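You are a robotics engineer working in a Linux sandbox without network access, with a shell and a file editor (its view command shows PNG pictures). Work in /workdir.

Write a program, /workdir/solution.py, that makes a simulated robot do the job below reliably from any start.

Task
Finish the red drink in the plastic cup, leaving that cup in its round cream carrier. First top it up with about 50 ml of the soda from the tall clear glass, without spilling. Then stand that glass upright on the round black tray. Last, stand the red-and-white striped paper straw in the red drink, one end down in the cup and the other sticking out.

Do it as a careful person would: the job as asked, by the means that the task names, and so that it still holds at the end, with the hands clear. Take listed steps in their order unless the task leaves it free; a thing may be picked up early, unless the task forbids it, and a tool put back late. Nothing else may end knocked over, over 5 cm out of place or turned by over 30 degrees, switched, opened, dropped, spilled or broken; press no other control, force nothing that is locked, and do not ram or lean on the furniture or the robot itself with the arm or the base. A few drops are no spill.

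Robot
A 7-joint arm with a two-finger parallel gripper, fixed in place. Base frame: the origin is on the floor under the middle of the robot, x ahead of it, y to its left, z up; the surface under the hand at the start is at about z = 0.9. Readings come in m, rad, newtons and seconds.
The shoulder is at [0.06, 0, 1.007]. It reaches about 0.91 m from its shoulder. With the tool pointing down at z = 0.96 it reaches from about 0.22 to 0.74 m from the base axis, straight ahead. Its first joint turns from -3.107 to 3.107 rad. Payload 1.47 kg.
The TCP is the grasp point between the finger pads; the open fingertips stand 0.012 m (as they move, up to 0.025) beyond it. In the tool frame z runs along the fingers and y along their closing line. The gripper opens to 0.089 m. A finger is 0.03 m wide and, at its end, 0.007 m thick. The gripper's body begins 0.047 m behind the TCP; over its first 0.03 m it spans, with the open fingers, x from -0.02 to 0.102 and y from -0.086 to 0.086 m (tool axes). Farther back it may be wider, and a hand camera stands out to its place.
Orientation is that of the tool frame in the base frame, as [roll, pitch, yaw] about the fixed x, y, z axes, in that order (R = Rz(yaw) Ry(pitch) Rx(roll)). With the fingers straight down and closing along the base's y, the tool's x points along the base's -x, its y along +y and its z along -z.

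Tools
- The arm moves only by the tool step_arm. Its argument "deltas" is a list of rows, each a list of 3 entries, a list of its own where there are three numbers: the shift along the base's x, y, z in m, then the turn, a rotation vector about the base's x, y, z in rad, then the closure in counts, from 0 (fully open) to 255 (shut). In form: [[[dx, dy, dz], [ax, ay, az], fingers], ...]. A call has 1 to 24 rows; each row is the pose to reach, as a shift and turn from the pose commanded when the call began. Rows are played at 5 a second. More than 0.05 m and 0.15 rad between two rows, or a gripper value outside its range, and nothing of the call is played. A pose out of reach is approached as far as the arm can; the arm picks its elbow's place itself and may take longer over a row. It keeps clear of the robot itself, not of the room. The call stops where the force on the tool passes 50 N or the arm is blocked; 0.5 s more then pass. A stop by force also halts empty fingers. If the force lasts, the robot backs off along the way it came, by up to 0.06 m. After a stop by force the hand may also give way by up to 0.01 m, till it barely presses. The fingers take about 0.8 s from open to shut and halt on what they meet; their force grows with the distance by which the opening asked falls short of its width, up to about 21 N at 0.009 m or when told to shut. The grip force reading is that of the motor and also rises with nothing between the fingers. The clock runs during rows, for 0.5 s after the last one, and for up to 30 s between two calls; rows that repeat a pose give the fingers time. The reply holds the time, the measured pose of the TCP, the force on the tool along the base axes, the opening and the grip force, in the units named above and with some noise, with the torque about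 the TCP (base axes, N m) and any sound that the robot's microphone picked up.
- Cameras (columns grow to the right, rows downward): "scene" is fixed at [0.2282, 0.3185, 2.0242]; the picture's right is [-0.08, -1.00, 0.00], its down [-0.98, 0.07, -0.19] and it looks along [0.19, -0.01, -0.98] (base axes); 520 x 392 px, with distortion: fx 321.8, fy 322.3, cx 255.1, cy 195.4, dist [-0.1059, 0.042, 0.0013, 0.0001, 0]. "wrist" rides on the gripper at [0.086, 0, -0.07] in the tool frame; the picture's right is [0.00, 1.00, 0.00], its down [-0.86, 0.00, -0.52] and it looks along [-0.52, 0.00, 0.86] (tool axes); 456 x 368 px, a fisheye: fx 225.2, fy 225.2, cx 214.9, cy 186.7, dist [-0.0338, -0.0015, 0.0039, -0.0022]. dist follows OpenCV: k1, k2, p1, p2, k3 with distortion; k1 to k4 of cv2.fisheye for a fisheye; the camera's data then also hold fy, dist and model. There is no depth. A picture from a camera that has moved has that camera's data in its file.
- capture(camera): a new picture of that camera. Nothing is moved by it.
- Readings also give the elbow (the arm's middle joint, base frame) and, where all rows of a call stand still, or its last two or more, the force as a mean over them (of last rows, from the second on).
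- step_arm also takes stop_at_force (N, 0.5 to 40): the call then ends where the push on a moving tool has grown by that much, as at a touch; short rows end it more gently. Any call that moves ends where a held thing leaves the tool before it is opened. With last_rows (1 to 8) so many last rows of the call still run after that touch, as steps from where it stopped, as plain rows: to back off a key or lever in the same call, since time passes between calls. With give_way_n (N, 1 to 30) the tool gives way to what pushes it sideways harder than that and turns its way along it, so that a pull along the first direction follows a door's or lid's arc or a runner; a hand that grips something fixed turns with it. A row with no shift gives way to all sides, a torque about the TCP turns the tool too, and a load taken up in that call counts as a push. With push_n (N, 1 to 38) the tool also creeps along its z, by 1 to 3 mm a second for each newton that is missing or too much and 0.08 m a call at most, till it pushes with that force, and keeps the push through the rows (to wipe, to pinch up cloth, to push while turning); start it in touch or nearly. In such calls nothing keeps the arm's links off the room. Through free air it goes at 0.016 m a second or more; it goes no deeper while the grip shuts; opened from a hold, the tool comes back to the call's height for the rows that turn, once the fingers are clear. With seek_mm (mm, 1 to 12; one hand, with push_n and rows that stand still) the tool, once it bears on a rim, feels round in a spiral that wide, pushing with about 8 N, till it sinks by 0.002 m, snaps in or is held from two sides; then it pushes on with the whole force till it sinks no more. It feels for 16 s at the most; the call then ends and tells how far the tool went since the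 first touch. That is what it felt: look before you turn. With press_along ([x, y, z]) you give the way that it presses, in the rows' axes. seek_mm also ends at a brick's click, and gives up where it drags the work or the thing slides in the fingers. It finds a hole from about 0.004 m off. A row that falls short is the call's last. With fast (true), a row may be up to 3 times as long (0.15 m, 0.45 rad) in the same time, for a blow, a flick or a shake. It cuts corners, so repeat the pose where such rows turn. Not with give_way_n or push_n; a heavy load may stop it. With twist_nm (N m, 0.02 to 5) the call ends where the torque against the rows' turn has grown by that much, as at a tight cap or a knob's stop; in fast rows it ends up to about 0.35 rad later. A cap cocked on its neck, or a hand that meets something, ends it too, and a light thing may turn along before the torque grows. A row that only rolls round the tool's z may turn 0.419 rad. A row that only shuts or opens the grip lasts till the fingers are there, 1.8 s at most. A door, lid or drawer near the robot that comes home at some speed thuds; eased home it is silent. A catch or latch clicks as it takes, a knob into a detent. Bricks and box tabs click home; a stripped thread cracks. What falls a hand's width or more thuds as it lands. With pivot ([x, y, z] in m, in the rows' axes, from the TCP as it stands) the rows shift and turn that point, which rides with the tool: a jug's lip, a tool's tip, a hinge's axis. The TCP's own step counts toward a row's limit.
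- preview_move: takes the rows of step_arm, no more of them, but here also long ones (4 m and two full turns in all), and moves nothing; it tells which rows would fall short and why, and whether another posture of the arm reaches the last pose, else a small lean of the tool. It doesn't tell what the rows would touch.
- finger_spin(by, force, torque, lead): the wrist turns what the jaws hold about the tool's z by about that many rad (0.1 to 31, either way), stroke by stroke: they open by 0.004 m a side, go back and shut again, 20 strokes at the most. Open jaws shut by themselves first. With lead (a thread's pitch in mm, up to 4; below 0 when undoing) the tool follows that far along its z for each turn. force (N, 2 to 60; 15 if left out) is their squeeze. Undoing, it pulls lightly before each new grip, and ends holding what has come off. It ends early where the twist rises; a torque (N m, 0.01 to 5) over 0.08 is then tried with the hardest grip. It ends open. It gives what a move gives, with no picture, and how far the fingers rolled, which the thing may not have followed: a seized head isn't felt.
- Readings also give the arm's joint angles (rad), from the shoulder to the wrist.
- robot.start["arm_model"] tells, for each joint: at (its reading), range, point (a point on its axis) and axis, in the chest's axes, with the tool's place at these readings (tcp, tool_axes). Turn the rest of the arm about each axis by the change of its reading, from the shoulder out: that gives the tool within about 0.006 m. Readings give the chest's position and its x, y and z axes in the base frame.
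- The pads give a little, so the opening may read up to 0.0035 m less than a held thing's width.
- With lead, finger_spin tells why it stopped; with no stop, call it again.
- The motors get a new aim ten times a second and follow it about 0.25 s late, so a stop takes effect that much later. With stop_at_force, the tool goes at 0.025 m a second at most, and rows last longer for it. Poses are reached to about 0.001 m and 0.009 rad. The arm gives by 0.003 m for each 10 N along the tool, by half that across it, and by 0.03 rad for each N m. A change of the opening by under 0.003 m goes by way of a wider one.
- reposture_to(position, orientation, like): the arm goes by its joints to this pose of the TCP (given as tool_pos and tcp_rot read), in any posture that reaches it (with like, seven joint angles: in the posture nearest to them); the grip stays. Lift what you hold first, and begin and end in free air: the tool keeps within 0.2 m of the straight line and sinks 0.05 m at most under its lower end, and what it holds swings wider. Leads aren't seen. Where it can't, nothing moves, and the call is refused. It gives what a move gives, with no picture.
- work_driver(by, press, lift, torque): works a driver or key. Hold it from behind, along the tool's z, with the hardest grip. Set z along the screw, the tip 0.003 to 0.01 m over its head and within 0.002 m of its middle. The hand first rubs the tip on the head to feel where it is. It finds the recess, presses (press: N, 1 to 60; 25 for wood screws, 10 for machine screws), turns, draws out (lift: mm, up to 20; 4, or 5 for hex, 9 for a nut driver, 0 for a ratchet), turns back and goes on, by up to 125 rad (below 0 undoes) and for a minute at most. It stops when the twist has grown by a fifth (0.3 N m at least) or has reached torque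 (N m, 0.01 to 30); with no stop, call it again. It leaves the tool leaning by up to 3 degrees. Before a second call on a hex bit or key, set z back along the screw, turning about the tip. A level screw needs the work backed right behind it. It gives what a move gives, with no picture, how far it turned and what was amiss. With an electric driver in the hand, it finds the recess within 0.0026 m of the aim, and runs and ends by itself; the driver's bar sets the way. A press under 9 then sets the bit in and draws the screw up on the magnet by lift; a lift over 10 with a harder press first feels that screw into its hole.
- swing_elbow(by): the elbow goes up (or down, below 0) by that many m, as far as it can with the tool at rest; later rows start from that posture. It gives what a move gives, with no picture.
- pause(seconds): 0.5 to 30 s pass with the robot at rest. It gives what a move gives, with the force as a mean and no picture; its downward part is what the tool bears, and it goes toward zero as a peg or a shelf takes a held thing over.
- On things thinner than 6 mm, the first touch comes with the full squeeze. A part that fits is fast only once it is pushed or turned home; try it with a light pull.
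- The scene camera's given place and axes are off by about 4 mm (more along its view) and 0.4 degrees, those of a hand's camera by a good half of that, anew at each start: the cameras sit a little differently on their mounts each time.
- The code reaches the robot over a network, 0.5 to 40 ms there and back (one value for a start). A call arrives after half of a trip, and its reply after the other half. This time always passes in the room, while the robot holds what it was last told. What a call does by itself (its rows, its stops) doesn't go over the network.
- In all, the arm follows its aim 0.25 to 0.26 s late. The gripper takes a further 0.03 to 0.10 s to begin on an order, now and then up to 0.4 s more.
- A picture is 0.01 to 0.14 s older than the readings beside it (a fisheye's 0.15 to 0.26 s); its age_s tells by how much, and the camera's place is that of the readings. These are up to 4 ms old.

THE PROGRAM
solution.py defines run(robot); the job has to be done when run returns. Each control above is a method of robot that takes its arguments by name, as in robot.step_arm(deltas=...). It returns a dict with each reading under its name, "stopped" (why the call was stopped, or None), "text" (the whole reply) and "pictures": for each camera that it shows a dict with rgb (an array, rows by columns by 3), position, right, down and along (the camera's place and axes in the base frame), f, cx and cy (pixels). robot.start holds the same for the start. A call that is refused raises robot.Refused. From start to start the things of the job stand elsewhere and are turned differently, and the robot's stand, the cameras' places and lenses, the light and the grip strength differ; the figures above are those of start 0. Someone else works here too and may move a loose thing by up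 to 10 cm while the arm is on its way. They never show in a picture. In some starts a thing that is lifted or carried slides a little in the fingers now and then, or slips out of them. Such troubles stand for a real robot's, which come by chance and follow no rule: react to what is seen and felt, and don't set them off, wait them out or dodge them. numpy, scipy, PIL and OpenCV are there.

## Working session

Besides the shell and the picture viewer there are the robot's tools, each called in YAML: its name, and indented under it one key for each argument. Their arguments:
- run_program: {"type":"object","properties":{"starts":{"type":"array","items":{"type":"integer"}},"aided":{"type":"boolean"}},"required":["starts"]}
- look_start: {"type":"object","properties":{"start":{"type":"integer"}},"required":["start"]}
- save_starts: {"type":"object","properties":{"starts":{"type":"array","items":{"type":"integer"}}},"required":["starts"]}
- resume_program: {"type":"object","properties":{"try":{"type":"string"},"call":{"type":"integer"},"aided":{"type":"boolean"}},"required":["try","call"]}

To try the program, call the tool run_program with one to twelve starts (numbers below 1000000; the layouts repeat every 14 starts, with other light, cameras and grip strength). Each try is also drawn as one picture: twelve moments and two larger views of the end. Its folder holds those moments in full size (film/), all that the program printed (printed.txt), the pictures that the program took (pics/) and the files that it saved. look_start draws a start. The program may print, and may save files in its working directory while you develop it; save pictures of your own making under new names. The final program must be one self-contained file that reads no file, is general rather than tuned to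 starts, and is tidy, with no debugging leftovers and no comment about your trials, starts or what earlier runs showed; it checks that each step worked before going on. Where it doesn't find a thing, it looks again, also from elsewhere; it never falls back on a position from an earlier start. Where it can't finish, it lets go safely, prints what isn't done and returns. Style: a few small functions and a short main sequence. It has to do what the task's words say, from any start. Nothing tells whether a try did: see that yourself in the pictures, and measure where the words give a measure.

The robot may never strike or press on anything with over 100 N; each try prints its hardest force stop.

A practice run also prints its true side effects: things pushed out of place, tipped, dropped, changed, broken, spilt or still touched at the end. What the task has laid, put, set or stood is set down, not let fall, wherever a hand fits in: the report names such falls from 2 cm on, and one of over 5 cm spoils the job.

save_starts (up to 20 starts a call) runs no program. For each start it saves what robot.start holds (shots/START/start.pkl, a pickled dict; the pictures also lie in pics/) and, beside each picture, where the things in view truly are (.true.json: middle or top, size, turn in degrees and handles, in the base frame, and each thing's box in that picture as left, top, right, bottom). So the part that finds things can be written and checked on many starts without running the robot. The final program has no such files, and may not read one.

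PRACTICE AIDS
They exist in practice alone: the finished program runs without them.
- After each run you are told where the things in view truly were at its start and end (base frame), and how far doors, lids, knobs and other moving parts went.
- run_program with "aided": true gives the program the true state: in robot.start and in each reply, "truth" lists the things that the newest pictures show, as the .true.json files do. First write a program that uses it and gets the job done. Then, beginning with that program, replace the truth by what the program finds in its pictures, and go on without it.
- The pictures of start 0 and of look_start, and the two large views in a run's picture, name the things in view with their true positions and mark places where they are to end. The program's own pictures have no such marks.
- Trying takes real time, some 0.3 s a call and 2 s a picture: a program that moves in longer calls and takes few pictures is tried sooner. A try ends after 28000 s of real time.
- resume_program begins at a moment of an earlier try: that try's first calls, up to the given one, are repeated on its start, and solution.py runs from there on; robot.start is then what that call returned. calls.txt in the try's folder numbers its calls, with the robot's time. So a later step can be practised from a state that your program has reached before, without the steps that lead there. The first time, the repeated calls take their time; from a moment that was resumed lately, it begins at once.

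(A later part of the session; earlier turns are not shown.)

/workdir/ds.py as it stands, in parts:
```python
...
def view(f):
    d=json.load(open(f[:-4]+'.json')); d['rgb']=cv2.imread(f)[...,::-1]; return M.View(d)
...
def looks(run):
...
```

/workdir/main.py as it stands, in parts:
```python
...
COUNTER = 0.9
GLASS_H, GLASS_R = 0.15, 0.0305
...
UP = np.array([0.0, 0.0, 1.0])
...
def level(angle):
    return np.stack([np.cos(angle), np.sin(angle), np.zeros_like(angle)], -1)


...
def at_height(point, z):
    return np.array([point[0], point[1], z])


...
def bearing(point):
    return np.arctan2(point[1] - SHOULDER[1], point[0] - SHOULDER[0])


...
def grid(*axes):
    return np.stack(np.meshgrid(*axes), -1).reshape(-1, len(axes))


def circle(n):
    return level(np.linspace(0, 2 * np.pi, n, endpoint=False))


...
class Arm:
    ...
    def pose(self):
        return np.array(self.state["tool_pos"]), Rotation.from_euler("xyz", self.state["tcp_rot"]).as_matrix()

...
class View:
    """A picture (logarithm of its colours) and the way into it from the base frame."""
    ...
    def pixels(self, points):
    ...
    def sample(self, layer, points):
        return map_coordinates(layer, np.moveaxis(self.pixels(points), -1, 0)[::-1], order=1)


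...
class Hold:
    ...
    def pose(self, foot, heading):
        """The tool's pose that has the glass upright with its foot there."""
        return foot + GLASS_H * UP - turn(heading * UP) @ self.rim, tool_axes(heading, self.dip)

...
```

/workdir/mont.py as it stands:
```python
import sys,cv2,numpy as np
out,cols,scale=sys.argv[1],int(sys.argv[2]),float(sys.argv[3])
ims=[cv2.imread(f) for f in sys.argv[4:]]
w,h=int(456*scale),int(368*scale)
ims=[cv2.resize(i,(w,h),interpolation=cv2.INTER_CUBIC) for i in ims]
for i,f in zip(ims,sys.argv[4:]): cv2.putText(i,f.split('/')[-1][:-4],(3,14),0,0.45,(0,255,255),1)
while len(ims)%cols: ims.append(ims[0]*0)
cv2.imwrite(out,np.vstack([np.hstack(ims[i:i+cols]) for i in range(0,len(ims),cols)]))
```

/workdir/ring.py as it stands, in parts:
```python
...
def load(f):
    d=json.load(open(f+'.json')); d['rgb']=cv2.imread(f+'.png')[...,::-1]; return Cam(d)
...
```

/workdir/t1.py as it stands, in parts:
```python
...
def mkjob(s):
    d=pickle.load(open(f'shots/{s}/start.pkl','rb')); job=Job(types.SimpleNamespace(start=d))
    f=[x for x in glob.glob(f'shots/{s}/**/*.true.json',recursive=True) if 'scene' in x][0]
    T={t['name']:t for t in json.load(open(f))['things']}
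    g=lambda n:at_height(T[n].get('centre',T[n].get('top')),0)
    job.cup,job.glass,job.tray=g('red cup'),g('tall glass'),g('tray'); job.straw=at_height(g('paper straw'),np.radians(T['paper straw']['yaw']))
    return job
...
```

```bash
cd /workdir && for s in 7 9; do echo == $s; grep -n "straw_to_cup\|take_straw\|fit_straw\|play\|plan_pinch\|find_straw" runs/014_start$s/log.txt | cut -c1-330 | sed 's/np.float64//g; s/q\[[^]]*\]//; s/glass\[[^]]*\]t[0-9]*//; s/the commanded pose.*F/F/; s/\(\.[0-9][0-9][0-9][0-9]\)[0-9]*/\1/g' | tail -62; done
```

```text
== 7
5:    find_straw -> [0.406 0.236 2.641] 
25: !play 41.6 top_up/take_glass None F [-0.3 -0.3  3.2] p [0.5944, 0.2127, 1.0186] w 0.0618
32: !play 54.1 set_glass_down/touch_down stopped in row 16: the force on the tool changed by as much as was asked; F [-0.3 -0.3 -3.8] p [0.5935, 0.2115, 1.0257] w 0.0618
57: !play 100.1 top_up/carry_glass None F [-0.6  1.8  2.3] p [0.6436, 0.1551, 1.0178] w 0.0629
72: !play 257.1 set_glass_down/touch_down stopped in row 16: the force on the tool changed by as much as was asked; F [ 0.9  0.3 -3.8] p [0.5943, 0.2088, 1.0186] w 0.0619
151: !play 852.6 set_glass_down/touch_down stopped in row 19: the force on the tool changed by as much as was asked; F [ 0.5  0.3 -0.1] p [0.2904, 0.5659, 0.9973] w 0.0609
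155: look#232 864.3 straw_to_cup/look_closely wrist p[0.7195, 0.058, 1.1704]  w0.0883  straw[0.41, 0.243, 0.903]t0
158: look#236 869.7 take_straw/look_closely wrist p[0.4008, 0.1861, 1.1688]  w0.0883  straw[0.41, 0.243, 0.903]t0
159:    find_straw -> [0.411 0.245 2.632] 
160:    plan_pinch -> ((5.7734), (0.0)) 
162: look#242 880.4 straw_to_cup/take_straw wrist p[0.4628, 0.2164, 0.9658]  w0.0297  straw[0.37, 0.313, 0.903]t157
164:    fit_straw -> None 
165:straw_to_cup: the straw has been moved
167: look#248 890.4 straw_to_cup/look_closely wrist p[0.7189, 0.057, 1.1707]  w0.0883  straw[0.37, 0.313, 0.903]t157
170: look#252 895.8 take_straw/look_closely wrist p[0.4066, 0.1949, 1.1708]  w0.0883  straw[0.37, 0.313, 0.903]t157
171:    find_straw -> [0.369 0.315 2.638] 
172: look#255 899.7 take_straw/look_closely wrist p[0.3752, 0.266, 1.1706]  w0.0883  straw[0.37, 0.313, 0.903]t157
173:    find_straw -> [0.37  0.315 2.637] 
174:    plan_pinch -> ((5.7789), (0.0)) 
176: look#261 910.9 straw_to_cup/take_straw wrist p[0.4216, 0.2856, 0.9645]  w0.0296  straw[0.37, 0.313, 0.903]t157
178:    fit_straw -> ((0.0010), (0.0), (0.0440)) 
179: !play 921.7 take_straw/touch_down stopped in row 20: the force on the tool changed by as much as was asked; F [ 0.2  0.8 -0.2] p [0.4208, 0.2851, 0.925] w 0.0296
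180: look#269 926.6 take_straw/check_pinch wrist p[0.4216, 0.2853, 0.9655]  w0.0055  straw[0.371, 0.313, 0.943]t157
182:    fit_straw -> ((1.0408e-17), (0.0), (0.0450)) 
183: !play 933.0 straw_to_cup/carry_straw stopped in row 2: the held thing left the tool; F [-0.4  0.4  0.5] p [0.5161, 0.2164, 1.0186] w 0.0
184:straw_to_cup: the arm stopped: stopped in row 2: the held thing left the tool; the commanded pose is now the measured one
186: look#278 941.4 straw_to_cup/look_closely wrist p[0.7194, 0.0566, 1.169]  w0.0887  straw[0.471, 0.203, 0.903]t157
188: look#282 946.4 straw_to_cup/straw_stands wrist p[0.7139, 0.0474, 1.0897]  w0.0887  straw[0.471, 0.203, 0.903]t157
190: look#286 954.7 take_straw/look_closely wrist p[0.5036, 0.1683, 1.1698]  w0.0887  straw[0.471, 0.203, 0.903]t157
191:    find_straw -> [0.472 0.205 0.221] 
192: look#289 958.0 take_straw/look_closely wrist p[0.46, 0.1559, 1.1694]  w0.0887  straw[0.471, 0.203, 0.903]t157
193:    find_straw -> [0.471 0.204 0.221] 
194:    plan_pinch -> ((0.2206), (0.0)) 
196: look#295 968.1 straw_to_cup/take_straw wrist p[0.5289, 0.2165, 0.9656]  w0.0305  straw[0.471, 0.203, 0.903]t157
198:    fit_straw -> ((1.0408e-17), (0.0), (0.0390)) 
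199: !play 977.8 take_straw/touch_down stopped in row 18: the force on the tool changed by as much as was asked; F [0.3 0.5 0.5] p [0.5285, 0.2166, 0.925] w 0.0305
200: look#302 982.8 take_straw/check_pinch wrist p[0.5288, 0.2168, 0.9668]  w0.0055  straw[0.471, 0.204, 0.944]t157
202:    fit_straw -> ((-0.0009), (0.0), (0.0430)) 
203: !play 989.3 straw_to_cup/carry_straw stopped in row 9: the held thing left the tool; F [-0.4 -0.2  0.2] p [0.5973, 0.121, 1.0184] w 0.0001
204:straw_to_cup: the arm stopped: stopped in row 9: the held thing left the tool; the commanded pose is now the measured one
205: look#310 997.9 straw_to_cup/look_closely wrist p[0.72, 0.0572, 1.1704]  w0.0889  straw[0.56, 0.109, 0.903]t157
207: look#314 1002.8 straw_to_cup/straw_stands wrist p[0.7141, 0.0485, 1.0908]  w0.0889  straw[0.56, 0.109, 0.903]t157
209: look#318 1008.7 take_straw/look_closely wrist p[0.5738, 0.0774, 1.1703]  w0.0889  straw[0.56, 0.109, 0.903]t157
210:    find_straw -> [0.561 0.11  0.806] 
211: look#321 1011.8 take_straw/look_closely wrist p[0.5364, 0.0657, 1.1703]  w0.0889  straw[0.56, 0.109, 0.903]t157
212:    find_straw -> [0.561 0.11  0.806] 
213:    plan_pinch -> ((0.8056), (0.0)) 
215: look#327 1021.1 straw_to_cup/take_straw wrist p[0.602, 0.1522, 0.9652]  w0.0304  straw[0.56, 0.109, 0.903]t157
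217:    fit_straw -> ((1.0408e-17), (0.0), (0.0425)) 
218: !play 1031.1 take_straw/touch_down stopped in row 19: the force on the tool changed by as much as was asked; F [-0.4 -0.3  1. ] p [0.6019, 0.1521, 0.925] w 0.0304
219: look#334 1036.1 take_straw/check_pinch wrist p[0.6012, 0.1514, 0.9657]  w0.0055  straw[0.56, 0.109, 0.943]t159
221:    fit_straw -> ((1.0408e-17), (0.0), (0.0440)) 
222: look#339 1041.1 straw_to_cup/check_pinch wrist p[0.5969, 0.1203, 1.02]  w0.0055  straw[0.565, 0.07, 0.997]t158
224:    fit_straw -> ((1.0408e-17), (0.0), (0.0435)) 
225: look#342 1047.0 straw_to_cup/check_pinch wrist p[0.7934, 0.1754, 1.1368]  w0.0055  straw[0.791, 0.171, 1.073]t113
227:    fit_straw -> ((1.0408e-17), (0.0261), (0.0435)) 
228: look#345 1049.5 straw_to_cup/check_pinch wrist p[0.791, 0.1695, 1.1231]  w0.0055  straw[0.788, 0.164, 1.059]t115
230:    fit_straw -> ((1.0408e-17), (0.0261), (0.0440)) 
231: look#349 1057.0 straw_to_cup/check_pinch wrist p[0.7626, 0.1256, 1.0154]  w0.0055  straw[0.759, 0.12, 0.952]t115
233:    fit_straw -> ((1.0408e-17), (0.0), (0.0425)) 
234: look#357 1069.1 straw_to_cup/straw_stands wrist p[0.7148, 0.0486, 1.0901]  w0.0887  straw[0.758, 0.12, 0.947]t120
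== 9
5:    find_straw -> [0.325 0.264 1.172] 
22: !play 43.9 take_glass/grip None F [ 0.7 -0.9  2.8] p [0.4616, 0.3854, 0.982] w 0.0615
85: !play 731.0 set_glass_down/touch_down stopped in row 19: the force on the tool changed by as much as was asked; F [-0.3  0.2 -4.2] p [0.1136, 0.4674, 1.0191] w 0.0618
89: look#136 744.3 straw_to_cup/look_closely wrist p[0.6838, 0.0864, 1.1696]  w0.0889  straw[0.332, 0.262, 0.903]t0
92: look#140 748.5 take_straw/look_closely wrist p[0.3304, 0.2153, 1.1707]  w0.0889  straw[0.332, 0.262, 0.903]t0
93:    find_straw -> [0.331 0.26  1.174] 
94:    plan_pinch -> ((1.1740), (0.0)) 
96: look#146 758.0 straw_to_cup/take_straw wrist p[0.3528, 0.3137, 0.965]  w0.0302  straw[0.285, 0.32, 0.903]t157
98:    fit_straw -> None 
99:straw_to_cup: the straw has been moved
101: look#152 766.8 straw_to_cup/look_closely wrist p[0.6832, 0.0887, 1.1691]  w0.089  straw[0.285, 0.32, 0.903]t157
104: look#156 770.8 take_straw/look_closely wrist p[0.3342, 0.2098, 1.1693]  w0.089  straw[0.285, 0.32, 0.903]t157
105:    find_straw -> [0.284 0.319 1.214] 
106: look#159 774.3 take_straw/look_closely wrist p[0.2966, 0.2692, 1.1702]  w0.089  straw[0.285, 0.32, 0.903]t157
107:    find_straw -> [0.284 0.319 1.215] 
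108:    plan_pinch -> ((4.3561), (0.0)) 
110: look#165 787.1 straw_to_cup/take_straw wrist p[0.2642, 0.264, 0.966]  w0.0302  straw[0.285, 0.32, 0.903]t157
112:    fit_straw -> ((-0.0019), (0.0), (0.0400)) 
113: !play 797.6 take_straw/touch_down stopped in row 18: the force on the tool changed by as much as was asked; F [ 0.2 -0.7  1.1] p [0.2652, 0.2634, 0.9251] w 0.0302
114: !play 802.1 straw_to_cup/take_straw stopped in row 7: the held thing left the tool; F [1.3 0.  0.2] p [0.2652, 0.2627, 0.9661] w 0.0
115:straw_to_cup: the arm stopped: stopped in row 7: the held thing left the tool; the commanded pose is now the measured one
117: look#177 814.2 straw_to_cup/look_closely wrist p[0.6838, 0.088, 1.17]  w0.0887  straw[0.285, 0.318, 0.903]t157
119: look#181 819.0 straw_to_cup/straw_stands wrist p[0.6796, 0.078, 1.0898]  w0.0887  straw[0.285, 0.318, 0.903]t157
122: look#186 824.6 take_straw/look_closely wrist p[0.2761, 0.2129, 1.1699]  w0.0887  straw[0.285, 0.318, 0.903]t157
123:    find_straw -> [0.284 0.316 1.213] 
124: look#189 828.0 take_straw/look_closely wrist p[0.2961, 0.2678, 1.1689]  w0.0887  straw[0.285, 0.318, 0.903]t157
125:    find_straw -> [0.284 0.318 1.213] 
126:    plan_pinch -> ((4.3544), (0.0)) 
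128: look#195 840.8 straw_to_cup/take_straw wrist p[0.2633, 0.2624, 0.9654]  w0.0295  straw[0.285, 0.318, 0.903]t157
130:    fit_straw -> ((-0.0019), (0.0), (0.0410)) 
131: !play 851.5 take_straw/touch_down stopped in row 19: the force on the tool changed by as much as was asked; F [0.2 0.5 0.3] p [0.266, 0.2623, 0.9251] w 0.0295
132: look#203 856.6 take_straw/check_pinch wrist p[0.2666, 0.2625, 0.965]  w0.0057  straw[0.287, 0.317, 0.942]t158
134:    fit_straw -> ((-0.0009), (0.0261), (0.0420)) 
135: look#210 873.1 straw_to_cup/check_pinch wrist p[0.5591, 0.1458, 1.0179]  w0.0057  straw[0.531, 0.094, 0.995]t157
137:    fit_straw -> ((-0.0009), (0.0261), (0.0405)) 
138: look#213 879.1 straw_to_cup/check_pinch wrist p[0.752, 0.2135, 1.1392]  w0.0057  straw[0.749, 0.209, 1.076]t114
140:    fit_straw -> ((1.0408e-17), (0.0261), (0.0400)) 
141: look#216 881.6 straw_to_cup/check_pinch wrist p[0.7488, 0.2074, 1.1258]  w0.0057  straw[0.746, 0.203, 1.062]t114
143:    fit_straw -> ((-0.0009), (0.0261), (0.0395)) 
144: look#220 889.2 straw_to_cup/check_pinch wrist p[0.7237, 0.161, 1.0181]  w0.0057  straw[0.721, 0.157, 0.955]t114
146:    fit_straw -> ((1.0408e-17), (0.0523), (0.0405)) 
147: look#228 901.2 straw_to_cup/straw_stands wrist p[0.6788, 0.0791, 1.0897]  w0.0883  straw[0.722, 0.156, 0.947]t120
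```

```bash
cd /workdir && cat > sh.sh <<'E'
# show a run's log compactly: sh.sh RUN FROM TO
sed -n "$2,$3p" runs/$1/log.txt | grep -v repost | sed 's/np.float64//g; s/np.int64//g; s/ q\[[^]]*\]//; s/the commanded pose.*F/F/; s/\(\.[0-9][0-9][0-9][0-9]\)[0-9]*/\1/g' | cut -c1-200
E
chmod +x sh.sh; ./sh.sh 014_start7 8 153 | sed 's/straw\[.*//'
```

```text
    find_cup -> [0.746 0.099 0.   ] 
 look#10 18.1 take_glass/look_closely wrist p[0.5765, 0.1639, 1.1701] w0.0888 glass[0.595, 0.217, 0.975]t0 
    find_glass -> [0.595 0.216 0.   ] 
 look#15 25.1 take_glass/glass_stands wrist p[0.5467, 0.0706, 1.0428] w0.0888 glass[0.595, 0.217, 0.975]t0 
    rim 0.80
 look#18 27.4 take_glass/glass_stands wrist p[0.5559, 0.0994, 1.0304] w0.0888 glass[0.595, 0.217, 0.975]t0 
    rim 0.85
 look#21 29.6 take_glass/glass_stands wrist p[0.5656, 0.1268, 1.0182] w0.0888 glass[0.595, 0.217, 0.975]t0 
    rim 0.86
 look#24 31.9 take_glass/glass_stands wrist p[0.5738, 0.1529, 1.0073] w0.0888 glass[0.595, 0.217, 0.975]t0 
    rim 0.93
 look#27 34.1 take_glass/glass_stands wrist p[0.5825, 0.1791, 0.9973] w0.0888 glass[0.595, 0.217, 0.975]t0 
    rim 0.96
 look#31 38.9 top_up/take_glass wrist p[0.5941, 0.2133, 0.9825] w0.0618 glass[0.595, 0.217, 0.975]t0 
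    fit_rim -> [-0.    -0.001 -0.002 -0.027] sc 0.37
 !play 41.6 top_up/take_glass None F [-0.3 -0.3  3.2] p [0.5944, 0.2127, 1.0186] w 0.0618
 look#34 42.6 take_glass/update wrist p[0.5944, 0.2126, 1.0186] w0.0618 glass[0.597, 0.218, 0.975]t0 
    fit_rim -> [ 0.003 -0.    -0.038 -0.034] sc 0.38
    weigh 1 -2.750
top_up: the glass has not come up with the hand
 look#39 48.3 carry_glass/update wrist p[0.5934, 0.2092, 1.0523] w0.0618 glass[0.595, 0.215, 1.002]t1 
    fit_rim -> [-0.002 -0.001 -0.008 -0.024] sc 0.39
 !play 54.1 set_glass_down/touch_down stopped in row 16: the force on the tool changed by as much as was asked; F [-0.3 -0.3 -3.8] p [0.5935, 0.2115, 1.0257] w 0.0618
 look#45 59.8 set_glass_down/glass_stands wrist p[0.5677, 0.1327, 1.0595] w0.0887 glass[0.596, 0.219, 0.975]t0 
    rim 0.97
 look#51 66.8 top_up/look_closely wrist p[0.7192, 0.056, 1.1701] w0.0887 glass[0.596, 0.219, 0.975]t0 
    find_cup -> [0.746 0.099 0.   ] 
 look#55 70.2 take_glass/look_closely wrist p[0.5803, 0.1693, 1.1702] w0.0887 glass[0.596, 0.219, 0.975]t0 
    find_glass -> [0.596 0.219 0.   ] 
 look#60 77.2 take_glass/glass_stands wrist p[0.5502, 0.0742, 1.0416] w0.0887 glass[0.596, 0.219, 0.975]t0 
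    rim 0.78
 look#63 79.5 take_glass/glass_stands wrist p[0.5585, 0.1019, 1.03] w0.0887 glass[0.596, 0.219, 0.975]t0 
    rim 0.84
 look#66 81.7 take_glass/glass_stands wrist p[0.5677, 0.1314, 1.0176] w0.0887 glass[0.596, 0.219, 0.975]t0 
    rim 0.90
 look#69 83.9 take_glass/glass_stands wrist p[0.5769, 0.1566, 1.0074] w0.0887 glass[0.596, 0.219, 0.975]t0 
    rim 0.94
 look#72 86.2 take_glass/glass_stands wrist p[0.5844, 0.1824, 0.9965] w0.0887 glass[0.596, 0.219, 0.975]t0 
    rim 0.95
 look#76 91.2 top_up/take_glass wrist p[0.5951, 0.217, 0.9821] w0.0608 glass[0.596, 0.219, 0.975]t0 
    fit_rim -> [-0.002 -0.001 -0.001 -0.03 ] sc 0.37
 look#79 94.2 take_glass/update wrist p[0.5959, 0.2156, 1.0168] w0.0608 glass[0.597, 0.218, 1.01]t0 
    fit_rim -> [-0.001 -0.001 -0.001 -0.018] sc 0.37
    weigh 1 4.050
 !play 100.1 top_up/carry_glass None F [-0.6  1.8  2.3] p [0.6436, 0.1551, 1.0178] w 0.0629
 look#83 101.2 carry_glass/update wrist p[0.6436, 0.1551, 1.0178] w0.0629 glass[0.648, 0.164, 0.975]t1 
    fit_rim -> [ 0.006 -0.001 -0.036 -0.016] sc 0.40
    weigh 120 4.022
 look#90 227.9 update wrist p[0.6419, 0.1497, 1.0519] w0.0623 glass[0.647, 0.159, 1.009]t1 
    fit_rim -> [-0.001 -0.001 -0.002 -0.031] sc 0.43
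 look#93 234.1 update wrist p[0.6946, 0.1175, 1.0267] w0.0623 glass[0.67, 0.145, 1.002]t55 
    fit_rim -> [-0.001 -0.    -0.001 -0.037] sc 0.38
    drink_in_view -> True 
    weigh 6 4.040
 look#96 242.6 tilt_on/update wrist p[0.6946, 0.1175, 1.0266] w0.0623 glass[0.67, 0.145, 1.002]t55 
    fit_rim -> [-0.001 -0.    -0.001 -0.038] sc 0.38
top_up: the glass has slid too far to pour from
 look#100 250.9 carry_glass/update wrist p[0.5935, 0.2085, 1.0521] w0.0619 glass[0.596, 0.218, 1.009]t1 
    fit_rim -> [-0.002 -0.001 -0.003 -0.046] sc 0.42
 !play 257.1 set_glass_down/touch_down stopped in row 16: the force on the tool changed by as much as was asked; F [ 0.9  0.3 -3.8] p [0.5943, 0.2088, 1.0186] w 0.0619
 look#106 262.7 set_glass_down/glass_stands wrist p[0.5682, 0.1307, 1.0521] w0.0884 glass[0.597, 0.219, 0.975]t0 
    rim 0.93
 look#112 269.9 top_up/look_closely wrist p[0.7196, 0.056, 1.1704] w0.0884 glass[0.597, 0.219, 0.975]t0 
    find_cup -> [0.746 0.099 0.   ] 
 look#116 274.3 take_glass/look_closely wrist p[0.5803, 0.1721, 1.1708] w0.0884 glass[0.597, 0.219, 0.975]t0 
    find_glass -> [0.597 0.219 0.   ] 
 look#121 282.2 take_glass/glass_stands wrist p[0.5505, 0.0726, 1.0423] w0.0884 glass[0.597, 0.219, 0.975]t0 
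    rim 0.83
 look#124 285.1 take_glass/glass_stands wrist p[0.5604, 0.1001, 1.0311] w0.0884 glass[0.597, 0.219, 0.975]t0 
    rim 0.88
 look#127 287.6 take_glass/glass_stands wrist p[0.5696, 0.1289, 1.0184] w0.0884 glass[0.597, 0.219, 0.975]t0 
    rim 0.87
 look#130 289.8 take_glass/glass_stands wrist p[0.5778, 0.1555, 1.0084] w0.0884 glass[0.597, 0.219, 0.975]t0 
    rim 0.94
 look#133 292.0 take_glass/glass_stands wrist p[0.5856, 0.1801, 0.9971] w0.0884 glass[0.597, 0.219, 0.975]t0 
    rim 0.97
 look#137 296.6 top_up/take_glass wrist p[0.597, 0.2153, 0.9823] w0.0609 glass[0.598, 0.218, 0.975]t0 
    fit_rim -> [-0.001 -0.001 -0.001 -0.021] sc 0.36
 look#140 299.6 take_glass/update wrist p[0.5968, 0.2143, 1.0172] w0.0609 glass[0.598, 0.218, 1.01]t0 
    fit_rim -> [ 0.    -0.001 -0.002 -0.013] sc 0.37
    weigh 1 3.990
 look#144 305.8 carry_glass/update wrist p[0.6442, 0.1513, 1.0169] w0.0609 glass[0.646, 0.154, 1.01]t1 
    fit_rim -> [ 0.    -0.001 -0.002 -0.012] sc 0.37
    weigh 90 4.013
 look#150 400.1 update wrist p[0.6459, 0.1542, 1.0171] w0.0609 glass[0.648, 0.157, 1.01]t0 
    fit_rim -> [-0.    -0.001 -0.001 -0.022] sc 0.37
 look#153 407.3 update wrist p[0.6749, 0.138, 1.0198] w0.0609 glass[0.672, 0.144, 1.016]t55 
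    fit_rim -> [ 0.    -0.001 -0.001 -0.017] sc 0.28
    drink_in_view -> True 
    weigh 6 4.090
 look#156 416.6 tilt_on/update wrist p[0.6748, 0.138, 1.0198] w0.0609 glass[0.672, 0.144, 1.016]t55 
    fit_rim -> [ 0.    -0.001 -0.001 -0.019] sc 0.28
    weigh 6 3.880
    weigh 20 4.060
 look#161 448.8 tilt_on/update wrist p[0.6739, 0.1375, 1.0215] w0.0609 glass[0.67, 0.144, 1.018]t58 
    fit_rim -> [-0.001  0.     0.    -0.001] sc 0.24
    weigh 6 4.080
 look#165 460.5 tilt_on/update wrist p[0.6732, 0.1378, 1.0247] w0.0609 glass[0.67, 0.144, 1.021]t60 
    fit_rim -> [-0.002  0.     0.    -0.003] sc 0.24
    weigh 6 3.960
 look#169 473.1 tilt_on/update wrist p[0.6734, 0.1375, 1.027] w0.0609 glass[0.67, 0.144, 1.024]t63 
    fit_rim -> [-0.001  0.     0.    -0.003] sc 0.24
    weigh 6 4.040
 look#173 485.7 tilt_on/update wrist p[0.6728, 0.1376, 1.0296] w0.0609 glass[0.669, 0.144, 1.027]t65 
    fit_rim -> [-0.001  0.     0.    -0.009] sc 0.24
    weigh 6 3.950
 look#177 498.2 tilt_on/update wrist p[0.6733, 0.138, 1.0281] w0.0609 glass[0.67, 0.144, 1.026]t68 
    fit_rim -> [-0.001  0.     0.001 -0.01 ] sc 0.24
    weigh 6 4.080
 look#181 509.8 tilt_on/update wrist p[0.6729, 0.1379, 1.0263] w0.0609 glass[0.669, 0.144, 1.024]t70 
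    fit_rim -> [-0.001  0.     0.001 -0.01 ] sc 0.23
    weigh 6 4.060
 look#185 522.0 tilt_on/update wrist p[0.6732, 0.1379, 1.0245] w0.0609 glass[0.67, 0.145, 1.023]t72 
    fit_rim -> [-0.001  0.     0.001 -0.014] sc 0.21
    weigh 6 4.010
 look#189 533.5 tilt_on/update wrist p[0.6738, 0.1371, 1.0218] w0.0609 glass[0.67, 0.144, 1.02]t75 
    fit_rim -> [ 0.001 -0.001 -0.    -0.024] sc 0.21
    weigh 6 3.720
    weigh 20 3.730
    weigh 90 3.693
 look#197 657.5 tilt_on/update wrist p[0.6744, 0.1374, 1.02] w0.0609 glass[0.671, 0.144, 1.019]t77 
    fit_rim -> [ 0.001 -0.001 -0.001 -0.026] sc 0.24
    weigh 90 3.513
 look#206 766.8 top_up/update wrist p[0.6455, 0.1545, 1.0171] w0.0609 glass[0.648, 0.158, 1.01]t0 
    fit_rim -> [ 0.    -0.001 -0.001 -0.026] sc 0.36
    weigh 60 3.480
about 55 ml of soda poured
 look#210 830.2 attempt/glass_to_tray scene p[0.6455, 0.1545, 1.0171] w0.0609 glass[0.648, 0.158, 1.01]t0 
    find_tray -> [0.292 0.566 0.   ] 
 look#215 840.8 carry_glass/update wrist p[0.2941, 0.562, 1.0423] w0.0609 glass[0.293, 0.565, 1.025]t1 
    fit_rim -> [-0.003 -0.001 -0.011 -0.057] sc 0.36
 look#217 842.7 attempt/glass_to_tray scene p[0.2942, 0.562, 1.0423] w0.0609 glass[0.293, 0.565, 1.025]t1 
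    find_tray -> [0.288 0.57  0.   ] 
 look#221 845.4 carry_glass/update wrist p[0.2904, 0.5654, 1.0519] w0.0609 glass[0.289, 0.568, 1.035]t1 
    fit_rim -> [-0.001 -0.001 -0.001 -0.018] sc 0.38
 !play 852.6 set_glass_down/touch_down stopped in row 19: the force on the tool changed by as much as was asked; F [ 0.5  0.3 -0.1] p [0.2904, 0.5659, 0.9973] w 0.0609
 look#227 858.3 set_glass_down/glass_stands wrist p[0.3293, 0.4932, 1.0287] w0.0883 glass[0.29, 0.568, 0.98]t0 
    rim 0.65
```

```bash
cd /workdir && ./sh.sh 014_start9 18 88 | sed 's/straw\[.*//'; echo; ./sh.sh 014_start10 18 50 | sed 's/straw\[.*//'; echo;  for s in 0 1 3 4 8 11 12 13; do echo $s $(grep "set_glass_down/touch" runs/014_start$s/log.txt | sed 's/.*F \[/F [/'); done
```

```text
 look#24 37.5 take_glass/glass_stands wrist p[0.465, 0.3225, 1.0069] w0.089 glass[0.462, 0.392, 0.975]t0 
    rim 0.86
 look#27 39.8 take_glass/glass_stands wrist p[0.464, 0.3496, 0.9955] w0.089 glass[0.462, 0.392, 0.975]t0 
    rim 0.94
 !play 43.9 take_glass/grip None F [ 0.7 -0.9  2.8] p [0.4616, 0.3854, 0.982] w 0.0615
 look#31 44.9 top_up/take_glass wrist p[0.4616, 0.3854, 0.982] w0.0615 glass[0.461, 0.392, 0.975]t1 
    fit_rim -> [ 0.001  0.001 -0.003 -0.023] sc 0.38
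 look#34 47.8 take_glass/update wrist p[0.4616, 0.3853, 1.0161] w0.0615 glass[0.461, 0.391, 0.988]t0 
    fit_rim -> [-0.001  0.001 -0.025 -0.029] sc 0.40
    weigh 1 3.930
 look#39 56.5 carry_glass/update wrist p[0.6039, 0.1825, 1.0377] w0.0614 glass[0.606, 0.187, 1.007]t0 
    fit_rim -> [ 0.001  0.001 -0.006 -0.039] sc 0.43
    weigh 120 4.010
 look#46 181.4 update wrist p[0.6043, 0.1842, 1.0406] w0.0614 glass[0.607, 0.189, 1.01]t1 
    fit_rim -> [ 0.     0.    -0.003 -0.013] sc 0.43
 look#49 188.1 update wrist p[0.651, 0.1579, 1.0282] w0.0614 glass[0.631, 0.174, 1.011]t55 
    fit_rim -> [ 0.     0.    -0.003 -0.014] sc 0.36
    drink_in_view -> True 
    weigh 6 3.990
 look#52 197.1 tilt_on/update wrist p[0.651, 0.1579, 1.0282] w0.0614 glass[0.631, 0.174, 1.011]t55 
    fit_rim -> [ 0.     0.    -0.002 -0.01 ] sc 0.37
    weigh 6 4.070
 look#56 208.2 tilt_on/update wrist p[0.6509, 0.1585, 1.0292] w0.0614 glass[0.63, 0.175, 1.013]t58 
    fit_rim -> [ 0.     0.    -0.003 -0.017] sc 0.35
    weigh 6 3.990
 look#60 219.4 tilt_on/update wrist p[0.651, 0.1585, 1.032] w0.0614 glass[0.63, 0.175, 1.017]t60 
    fit_rim -> [ 0.    -0.    -0.002 -0.005] sc 0.34
    weigh 6 3.930
 look#64 231.2 tilt_on/update wrist p[0.6507, 0.1584, 1.0344] w0.0614 glass[0.629, 0.176, 1.02]t63 
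    fit_rim -> [ 0.    -0.    -0.003 -0.016] sc 0.31
    weigh 6 4.130
 look#68 242.8 tilt_on/update wrist p[0.6513, 0.1573, 1.0361] w0.0614 glass[0.629, 0.175, 1.023]t65 
    fit_rim -> [-0.     0.    -0.002 -0.008] sc 0.29
    weigh 6 3.980
 look#72 254.1 tilt_on/update wrist p[0.6518, 0.1571, 1.0374] w0.0614 glass[0.629, 0.175, 1.026]t67 
    fit_rim -> [-0.     0.    -0.002 -0.013] sc 0.28
    weigh 6 3.880
    weigh 20 4.050
 look#77 286.0 tilt_on/update wrist p[0.6518, 0.1576, 1.0364] w0.0614 glass[0.629, 0.176, 1.026]t70 
    fit_rim -> [ 0.     0.    -0.003 -0.037] sc 0.26
    weigh 6 4.070
 look#81 297.6 tilt_on/update wrist p[0.6523, 0.1581, 1.0358] w0.0614 glass[0.629, 0.176, 1.027]t73 
    fit_rim -> [-0.001  0.001 -0.002 -0.021] sc 0.23
    weigh 6 3.910
 look#85 309.2 tilt_on/update wrist p[0.6537, 0.1567, 1.0375] w0.0614 glass[0.63, 0.175, 1.03]t75 
    fit_rim -> [-0.001  0.001 -0.001 -0.015] sc 0.22
    weigh 6 3.540
    weigh 20 3.610
    weigh 90 3.610
 look#93 432.7 tilt_on/update wrist p[0.6544, 0.156, 1.0392] w0.0614 glass[0.63, 0.175, 1.033]t77 
    fit_rim -> [-0.     0.    -0.003 -0.047] sc 0.23
    weigh 90 3.593
 look#100 533.7 tilt_on/update wrist p[0.6545, 0.1559, 1.0393] w0.0614 glass[0.63, 0.175, 1.033]t78 
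    fit_rim -> [-0.001  0.001 -0.002 -0.026] sc 0.23
    weigh 90 3.523
 look#109 641.4 top_up/update wrist p[0.6035, 0.184, 1.0407] w0.0614 glass[0.606, 0.188, 1.01]t0 
    fit_rim -> [-0.001  0.    -0.003 -0.037] sc 0.42
    weigh 60 3.580
about 44 ml of soda poured
 look#113 704.3 attempt/glass_to_tray scene p[0.6035, 0.184, 1.0408] w0.0614 glass[0.606, 0.188, 1.01]t0 
    find_tray -> [0.112 0.47  0.   ] 
 look#119 718.2 carry_glass/update wrist p[0.1143, 0.4678, 1.0658] w0.0618 glass[0.11, 0.472, 1.027]t2 
    fit_rim -> [-0.002  0.001 -0.012 -0.092] sc 0.35
 look#121 720.6 attempt/glass_to_tray scene p[0.1143, 0.4678, 1.0658] w0.0618 glass[0.11, 0.472, 1.027]t2 
    find_tray -> [0.112 0.47  0.   ] 
 look#125 723.8 carry_glass/update wrist p[0.1134, 0.468, 1.0751] w0.0618 glass[0.111, 0.471, 1.035]t1 
    fit_rim -> [ 0.001  0.001 -0.003 -0.019] sc 0.36
 !play 731.0 set_glass_down/touch_down stopped in row 19: the force on the tool changed by as much as was asked; F [-0.3  0.2 -4.2] p [0.1136, 0.4674, 1.0191] w 0.0618
 look#131 736.6 set_glass_down/glass_stands wrist p[0.1706, 0.4085, 1.0522] w0.0889 glass[0.113, 0.469, 0.979]t0 
    rim 0.59

    rim 0.88
 look#24 31.8 take_glass/glass_stands wrist p[0.3453, -0.2831, 1.0076] w0.0889 glass[0.411, -0.268, 0.975]t0 
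    rim 0.92
 look#27 34.0 take_glass/glass_stands wrist p[0.372, -0.2765, 0.9971] w0.0889 glass[0.411, -0.268, 0.975]t0 
    rim 0.89
 look#31 39.1 top_up/take_glass wrist p[0.4072, -0.2691, 0.9822] w0.0611 glass[0.411, -0.268, 0.975]t0 
    fit_rim -> [ 0.002 -0.001 -0.002 -0.003] sc 0.38
 look#34 42.8 take_glass/update wrist p[0.4075, -0.27, 1.0163] w0.0616 glass[0.412, -0.269, 0.976]t1 
    fit_rim -> [ 0.002 -0.001 -0.035 -0.014] sc 0.40
    weigh 1 -0.160
top_up: the glass has not come up with the hand
 look#39 49.0 carry_glass/update wrist p[0.4067, -0.2698, 1.0511] w0.0616 glass[0.41, -0.268, 1.011]t1 
    fit_rim -> [ 0.002 -0.001 -0.002  0.009] sc 0.44
 !play 54.9 set_glass_down/touch_down stopped in row 18: the force on the tool changed by as much as was asked; F [-0.4  0.1 -2.8] p [0.4068, -0.2695, 1.0161] w 0.0616
 look#45 60.5 set_glass_down/glass_stands wrist p[0.3264, -0.2872, 1.0488] w0.0889 glass[0.409, -0.268, 0.975]t0 
    rim 0.97
 look#51 67.7 top_up/look_closely wrist p[0.495, -0.4624, 1.1701] w0.0889 glass[0.409, -0.268, 0.975]t0 
    find_cup -> [ 0.545 -0.457  0.   ] 
 look#55 71.5 take_glass/look_closely wrist p[0.362, -0.2792, 1.1702] w0.0889 glass[0.409, -0.268, 0.975]t0 
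    find_glass -> [ 0.41  -0.268  0.   ] 
 look#60 78.5 take_glass/glass_stands wrist p[0.2602, -0.301, 1.0419] w0.0889 glass[0.409, -0.268, 0.975]t0 
    rim 0.86
 look#63 80.7 take_glass/glass_stands wrist p[0.2892, -0.2944, 1.0297] w0.0889 glass[0.409, -0.268, 0.975]t0 
    rim 0.83
 look#66 83.0 take_glass/glass_stands wrist p[0.3183, -0.2883, 1.0179] w0.0889 glass[0.409, -0.268, 0.975]t0 
    rim 0.90
 look#69 85.2 take_glass/glass_stands wrist p[0.3449, -0.282, 1.007] w0.0889 glass[0.409, -0.268, 0.975]t0 
    rim 0.89
 look#72 87.4 take_glass/glass_stands wrist p[0.3706, -0.2761, 0.9959] w0.0889 glass[0.409, -0.268, 0.975]t0 
    rim 0.91

0 F [-0.1 0.1 -2.4] p [0.2308, 0.6148, 1.0061] w 0.0615
1 F [-0.5 0.1 -2.1] p [0.3546, 0.6632, 0.9883] w 0.0605
3 F [ 0. -0.5 -0.2] p [0.2546, 0.5754, 0.9866] w 0.0619
4 F [-1. -0.3 -0.3] p [0.504, 0.2298, 0.9868] w 0.0617
8 F [ 0. -0.7 -0.1] p [0.2067, 0.5551, 0.9972] w 0.0607
11 F [ 0.3 -0.1 -3.6] p [0.1469, 0.4505, 1.0051] w 0.0613
12 F [ 0.5 0.6 -1.8] p [0.2616, 0.6872, 0.9883] w 0.062
13 F [ 0.2 0.4 -2.5] p [0.1513, 0.4591, 0.9865] w 0.0608
```

```bash
cd /workdir && ls runs; tail -12 runs/010_start3/log.txt | cut -c1-250; tail -22 runs/010_start3/calls.txt; cat runs/010_start3/printed.txt | tail; cat runs/014_start13/printed.txt | head -20; ls runs/014_start13/pics | tail -5; cat runs/014_start13/pics/210_wrist.json
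```

```text
002_start0
003_start0
004_start0
005_start0
006_start1
009_start0
010_start1
010_start2
010_start3
010_start4
010_start5
010_start6
011_start4
011_start6
012_start3
013_start3
014_start0
014_start1
014_start10
014_start11
014_start12
014_start13
014_start2
014_start3
014_start4
014_start7
014_start8
014_start9
    find_straw -> (array([0.504, 0.249, 0.   ]), array([-0.626,  0.78 ,  0.   ])) 
 look#125 551.0 straw_to_cup/take_straw wrist p[0.5404, 0.2036, 0.9746] q[ 0.4  0.2 -0.   1.8  0.   1.2  1.3] w0.0305 straw[0.502, 0.248, 0.903]t23
    find_straw -> (array([0.5  , 0.251, 0.   ]), array([-0.621,  0.784,  0.   ])) 
 !play 556.1 take_straw/touch_down stopped in row 9: the force on the tool changed by as much as was asked; the commanded pose now lies on the row's line, as far along as the tool got F [-0.4 -0.4  1. ] p [0.5408, 0.2035, 0.9249] w 0.0305
 look#131 559.2 straw_to_cup/take_straw wrist p[0.541, 0.2036, 0.9263] q[ 0.4  0.2 -0.   1.9  0.   1.   1.3] w0.0058 straw[0.504, 0.249, 0.903]t24
 look#134 562.2 take_straw/check_straw wrist p[0.5409, 0.2034, 0.9659] q[ 0.4  0.2 -0.   1.8  0.   1.1  1.3] w0.0058 straw[0.504, 0.249, 0.943]t24
 look#139 572.9 straw_to_cup/check_straw wrist p[0.5409, 0.2038, 1.1196] q[ 0.3  0.2  0.1  1.4 -0.   1.6 -0.9] w0.0058 straw[0.523, 0.147, 1.097]t24
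 look#142 578.1 straw_to_cup/check_straw wrist p[0.7518, 0.2161, 1.1422] q[-0.1  0.4  0.2  1.4  1.1  0.9 -1.5] w0.0058 straw[0.749, 0.212, 1.079]t66
 look#146 586.1 straw_to_cup/check_straw wrist p[0.7226, 0.1622, 1.0165] q[-0.2  0.4  0.3  1.7  1.3  0.8 -1.9] w0.0058 straw[0.72, 0.158, 0.954]t66
 look#151 592.6 attempt/straw_to_cup wrist p[0.6967, 0.1143, 1.042] q[-0.3  0.3  0.2  1.8  1.3  1.  -1.9] w0.0888 straw[0.744, 0.219, 0.944]t29
in cup 0.07537088
done
131 559.2 s capture
132 561.2 s step_arm
133 562.2 s pause
134 562.2 s capture
135 564.9 s step_arm
136 570.3 s step_arm
137 571.8 s step_arm
138 572.9 s pause
139 572.9 s capture
140 577.1 s step_arm
141 578.1 s pause
142 578.1 s capture
143 583.5 s step_arm
144 585.0 s step_arm
145 586.1 s pause
146 586.1 s capture
147 587.5 s step_arm
148 590.0 s step_arm
149 591.6 s step_arm
150 592.6 s pause
151 592.6 s capture
152 595.9 s step_arm
about 62 ml of soda poured
in cup 0.07537088
done
about 48 ml of soda poured
straw_to_cup: the straw does not stand in the cup
straw_to_cup: the straw has been moved
straw_to_cup: the straw has been moved
straw_to_cup: the straw has been moved
straw_to_cup: the straw has been moved
straw_to_cup: the straw has been moved
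straw_to_cup: the straw has been moved
straw_to_cup: the straw has been moved
not done: stand the straw in the drink
370_wrist.png
375_wrist.json
375_wrist.png
381_wrist.json
381_wrist.png
{"position": [0.6965, 0.1148, 1.2763], "right": [0.8769, -0.4807, 0.002], "down": [-0.4796, -0.8751, -0.0655], "along": [0.0332, 0.0564, -0.9978], "f": 225.2, "cx": 214.9, "cy": 186.7, "fy": 225.2, "dist": [-0.0338, -0.0015, 0.0039, -0.0022], "model": "fisheye", "age_s": 0.18}
```

```bash
cd /workdir && python3 mont.py /tmp/m.png 3 1 runs/014_start13/pics/{191,196,204}_wrist.png runs/014_start2/pics/{012,018,022}_wrist.png
```

```text
(no output)
```

View /tmp/m.png

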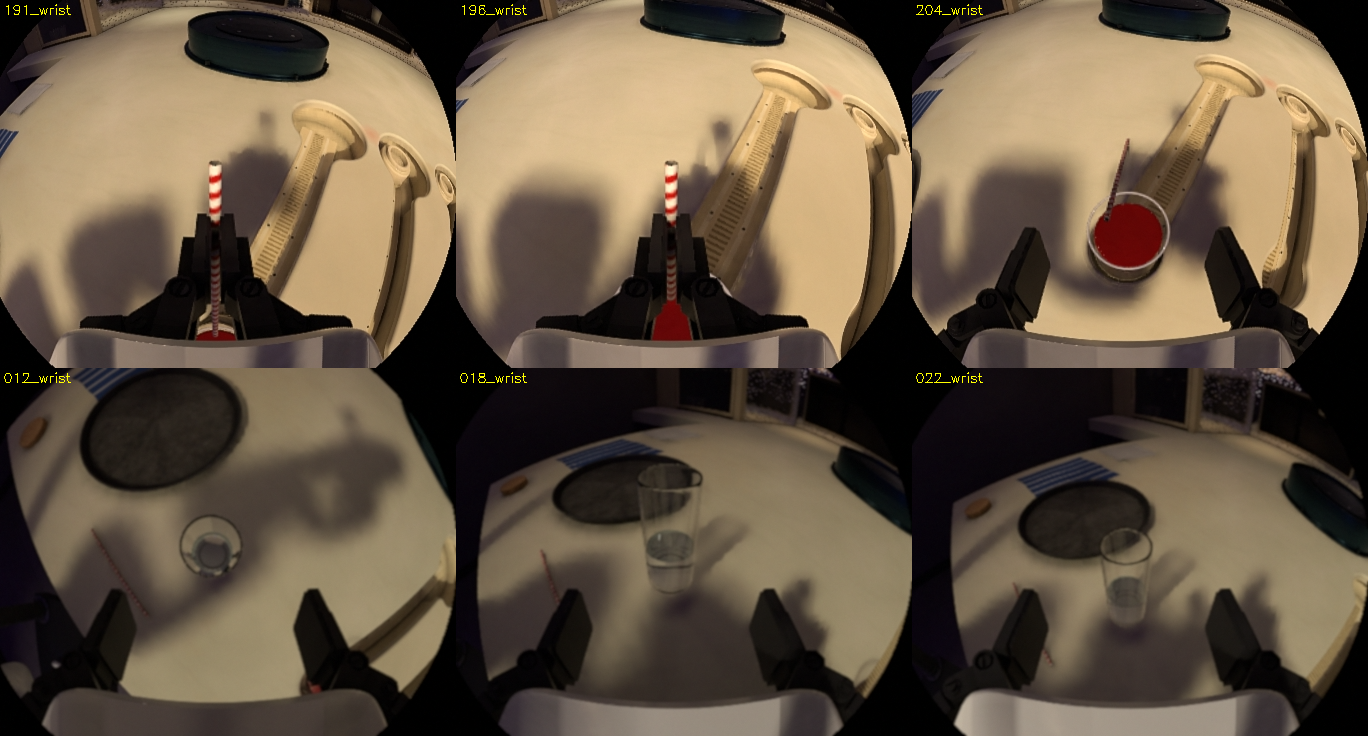

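```bash
cd /workdir
cat ds.py; cp main.py main_v2.py; python3 - <<'E'
import pickle
s=pickle.load(open('/workdir/shots/0/start.pkl','rb')); print(s.keys()); print(s['arm_model']['range'])
import json,glob
print(open(glob.glob('/workdir/shots/0/pics/*scene.true.json')[0]).read()[:1800])
E
```

```text
"""dev: iterate over the looks of a run: (who, View, picture path, log line, following lines)"""
import glob,json,re,cv2,numpy as np
import main as M
MNT=np.array([[0,1,0],[-0.8562,0,-0.5166],[-0.5166,0,0.8562]])
def view(f):
    d=json.load(open(f[:-4]+'.json')); d['rgb']=cv2.imread(f)[...,::-1]; return M.View(d)
def tool(v):
    R=v.axes.T@MNT; u,_,w=np.linalg.svd(R); R=u@w
    return v.position-R@[0.086,0,-0.07],R
def looks(run):
    pics=sorted(f for f in glob.glob(run+'/pics/*.png') if '/000_' not in f)
    L=open(run+'/log.txt').read().split('\n'); k=0
    for i,l in enumerate(L):
        if l.startswith(' look#'):
            m=re.search(r'(glass|straw)\[(.*?)\]t(\d+)',l)
            nxt=[]
            for x in L[i+1:]:
                if not x.startswith('    '): break
                nxt.append(x)
            yield dict(who=l.split()[2],f=pics[k],line=l,next=nxt,truth=np.array(eval('['+m[2]+']')) if m else None,tilt=int(m[3]) if m else None,
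                       p=np.array(eval(re.search(r' p(\[.*?\])',l)[1])))
            k+=1
dict_keys(['stopped', 'text', 'time', 'tool_pos', 'tcp_rot', 'ft_force', 'moment', 'grip_width', 'gripper_force', 'joint angles', 'elbow', 'chest position', 'chest axes', 'pictures', 'arm_model'])
[[-3.05433, 3.05433], [-2.02458, 2.05949], [-3.05433, 3.05433], [-0.05236, 3.15905], [-3.05433, 3.05433], [-1.65806, 3.10669], [-3.05433, 3.05433]]
{"time_s": 0.0, "things": [{"name": "tall glass", "centre": [0.546, 0.437, 0.975], "size": [0.064, 0.062, 0.15], "yaw": -32.0, "tilt": 0, "foot_top_z": [0.9, 1.05], "box": [201, 151, 225, 180]}, {"name": "red cup", "centre": [0.709, 0.204, 0.911], "size": [0.088, 0.085, 0.106], "yaw": -44.0, "tilt": 0, "foot_top_z": [0.858, 0.964], "box": [265, 106, 291, 137]}, {"name": "tray", "top": [0.235, 0.618, 0.905], "size": [0.243, 0.243], "yaw": 147.0}, {"name": "paper straw", "centre": [0.443, 0.25, 0.903], "size": [0.197, 0.006, 0.006], "yaw": 166.0, "tilt": 0, "foot_top_z": [0.9, 0.906], "box": [266, 170, 275, 224]}]}
```

```bash
cd /workdir && ls main*.py && cmp main.py main_v2.py && cat > t6.py <<'E'
"""rim_in_view variants: true place against displaced places"""
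import ds,glob,numpy as np,main as M,re,pickle
from main import *
def scores(view, rim):
    grey, u, steps = gaussian_filter(view.image.mean(2), 0.8), circle(72), np.arange(-0.009, 0.0091, 0.0015)
    points = rim + grid(steps, steps, [-0.003, 0, 0.003])[:, None] + GLASS_R * u
    across = np.cross(np.cross(UP, u), points - view.position)
    across *= 0.003 / np.linalg.norm(across, axis=-1, keepdims=True)
    flank = np.minimum(view.sample(grey, points + across), view.sample(grey, points - across))
    line=np.clip((flank - view.sample(grey, points)) / 0.15, -0.5, 1)
    out=[line.mean(1).max()]
    for d in (0.6,0.8):
        lit=flank>np.percentile(grey,85)-d
        out.append(((line*lit).sum(1)/np.maximum(lit.sum(1),30)).max())
    return out
rng=np.random.default_rng(0)
for run in sorted(glob.glob('runs/014_*')):
    n=0
    for l in ds.looks(run):
        if 'glass_stands' not in l['who'] or 'glass[' not in l['line']: continue
        n+=1
        if n>(2 if run.endswith('t2') else 1) and 'set_glass' not in l['who']: continue
        v=ds.view(l['f']); rim=l['truth']+[0,0,0.075]
        t=scores(v,rim); f=np.max([scores(v,rim+d*level(a)) for d,a in zip(rng.uniform(0.035,0.1,8),rng.uniform(0,7,8))],0)
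        print(run[9:],l['who'][:9],np.round(t,2),'false',np.round(f,2),flush=True)
E
python3 t6.py
```

```text
main.py
main_v1.py
main_v2.py
start0 take_glas [0.82 0.81 0.82] false [0.07 0.08 0.07]
start0 set_glass [0.76 0.67 1.  ] false [0.05 0.19 0.2 ]
start1 take_glas [0.58 0.74 0.74] false [0.02 0.16 0.26]
start1 set_glass [0.53 0.3  0.76] false [0.18 0.19 0.64]
start10 take_glas [0.79 0.79 0.79] false [0.09 0.1  0.09]
start10 set_glass [0.98 0.98 0.98] false [0.04 0.04 0.04]
start10 set_glass [0.67 0.71 0.9 ] false [0.05 0.27 0.42]
start11 take_glas [0.83 0.83 0.83] false [0.08 0.09 0.09]
start11 set_glass [0.88 1.   1.  ] false [0.02 0.18 0.25]
start12 take_glas [0.58 0.78 0.77] false [0.06 0.06 0.06]
start12 set_glass [0.46 0.28 0.69] false [0.13 0.15 0.2 ]
start13 take_glas [0.77 0.8  0.8 ] false [0.09 0.07 0.15]
start13 set_glass [0.8  0.88 0.83] false [0.26 0.62 0.76]
start2 take_glas [-0.    0.47  0.46] false [0.07 0.05 0.07]
start2 take_glas [0.25 0.94 0.91] false [0.02 0.03 0.03]
start3 take_glas [0.75 0.77 0.76] false [0.04 0.05 0.04]
start3 set_glass [0.69 0.82 0.82] false [0.12 0.2  0.34]
start4 take_glas [0.55 0.78 0.75] false [0.08 0.12 0.08]
start4 set_glass [0.48 0.76 0.72] false [0.21 0.47 0.57]
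start7 take_glas [0.75 0.78 0.77] false [0.08 0.08 0.08]
start7 set_glass [0.92 0.94 0.92] false [0.06 0.07 0.07]
start7 set_glass [0.92 0.92 0.92] false [0.06 0.23 0.13]
start7 set_glass [0.69 0.3  0.93] false [0.08 0.1  0.25]
start8 take_glas [0.8  0.81 0.81] false [0.11 0.19 0.17]
start8 set_glass [0.6  0.76 0.88] false [0.09 0.18 0.46]
start9 take_glas [0.76 0.78 0.76] false [0.04 0.06 0.04]
start9 set_glass [0.58 0.82 0.92] false [0.1  0.08 0.25]
```

```bash
cd /workdir && cat > t7.py <<'E'
import pickle,json,glob,cv2,numpy as np
from main import *
ims=[]
for s in range(14):
    st=pickle.load(open(f'shots/{s}/start.pkl','rb')); pic=st['pictures']['scene']; v=View(pic)
    T={t['name']:t for t in json.load(open(glob.glob(f'shots/{s}/pics/*scene.true.json')[0]))['things']}
    if 'red cup' not in T: print(s,'no cup'); continue
    cup=at_height(T['red cup']['centre'],COUNTER)
    im=np.clip(pic['rgb'][...,::-1]*(110/pic['rgb'].mean()),0,255).astype(np.uint8).copy()
    spot=cup-0.18*level(bearing(cup))
    cv2.polylines(im,[v.pixels(spot+0.1*circle(30)).astype(np.int32)],True,(0,255,0),1)
    cv2.putText(im,str(s),(5,20),0,0.7,(0,255,255),2)
    ims.append(cv2.resize(im,(340,256)))
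while len(ims)%4: ims.append(ims[0]*0)
cv2.imwrite('/tmp/m.png',np.vstack([np.hstack(ims[i:i+4]) for i in range(0,len(ims),4)]))
E
python3 t7.py; cat t1.py
```

```text
from main import *
import pickle,json,time,types,glob
np.set_printoptions(precision=2,suppress=True,linewidth=200)
def mkjob(s):
    d=pickle.load(open(f'shots/{s}/start.pkl','rb')); job=Job(types.SimpleNamespace(start=d))
    f=[x for x in glob.glob(f'shots/{s}/**/*.true.json',recursive=True) if 'scene' in x][0]
    T={t['name']:t for t in json.load(open(f))['things']}
    g=lambda n:at_height(T[n].get('centre',T[n].get('top')),0)
    job.cup,job.glass,job.tray=g('red cup'),g('tall glass'),g('tray'); job.straw=at_height(g('paper straw'),np.radians(T['paper straw']['yaw']))
    return job
if __name__=='__main__':
  for s in range(14):
    job=mkjob(s); t0=time.time(); out=[]
    for side in (1,-1):
        for (h,r),spot in ((stand_heading(job,job.glass,side),job.glass),(pour_heading(job,side),job.cup),(stand_heading(job,job.tray,side),job.tray)):
            out.append('%4.0f:%5.2f'%(np.degrees(h-bearing(spot)),r))
    job.glass=job.tray; m=at_height(job.straw,0.903)
    h,a=plan_pinch(job,m)
    h2,r2=job.choose(lambda h: [standing_pose(job, h, out) for out in (0, 0.135)], slants(job.cup, 1, -1), ["tray", "glass"])
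    st=straw_pose(at_height(job.cup-0.18*level(bearing(job.cup)),0.997),h2,LYING)
    print(s,*out,'| pinch %4.0f %2.0f | cup %3.0f %.2f stage %.2f'%(np.degrees(wrap(h-bearing(m))),np.degrees(a),np.degrees(h2-bearing(job.cup)),r2,job.arm.chain.ease(*st,[],HAND)),'%.1f'%(time.time()-t0))
```

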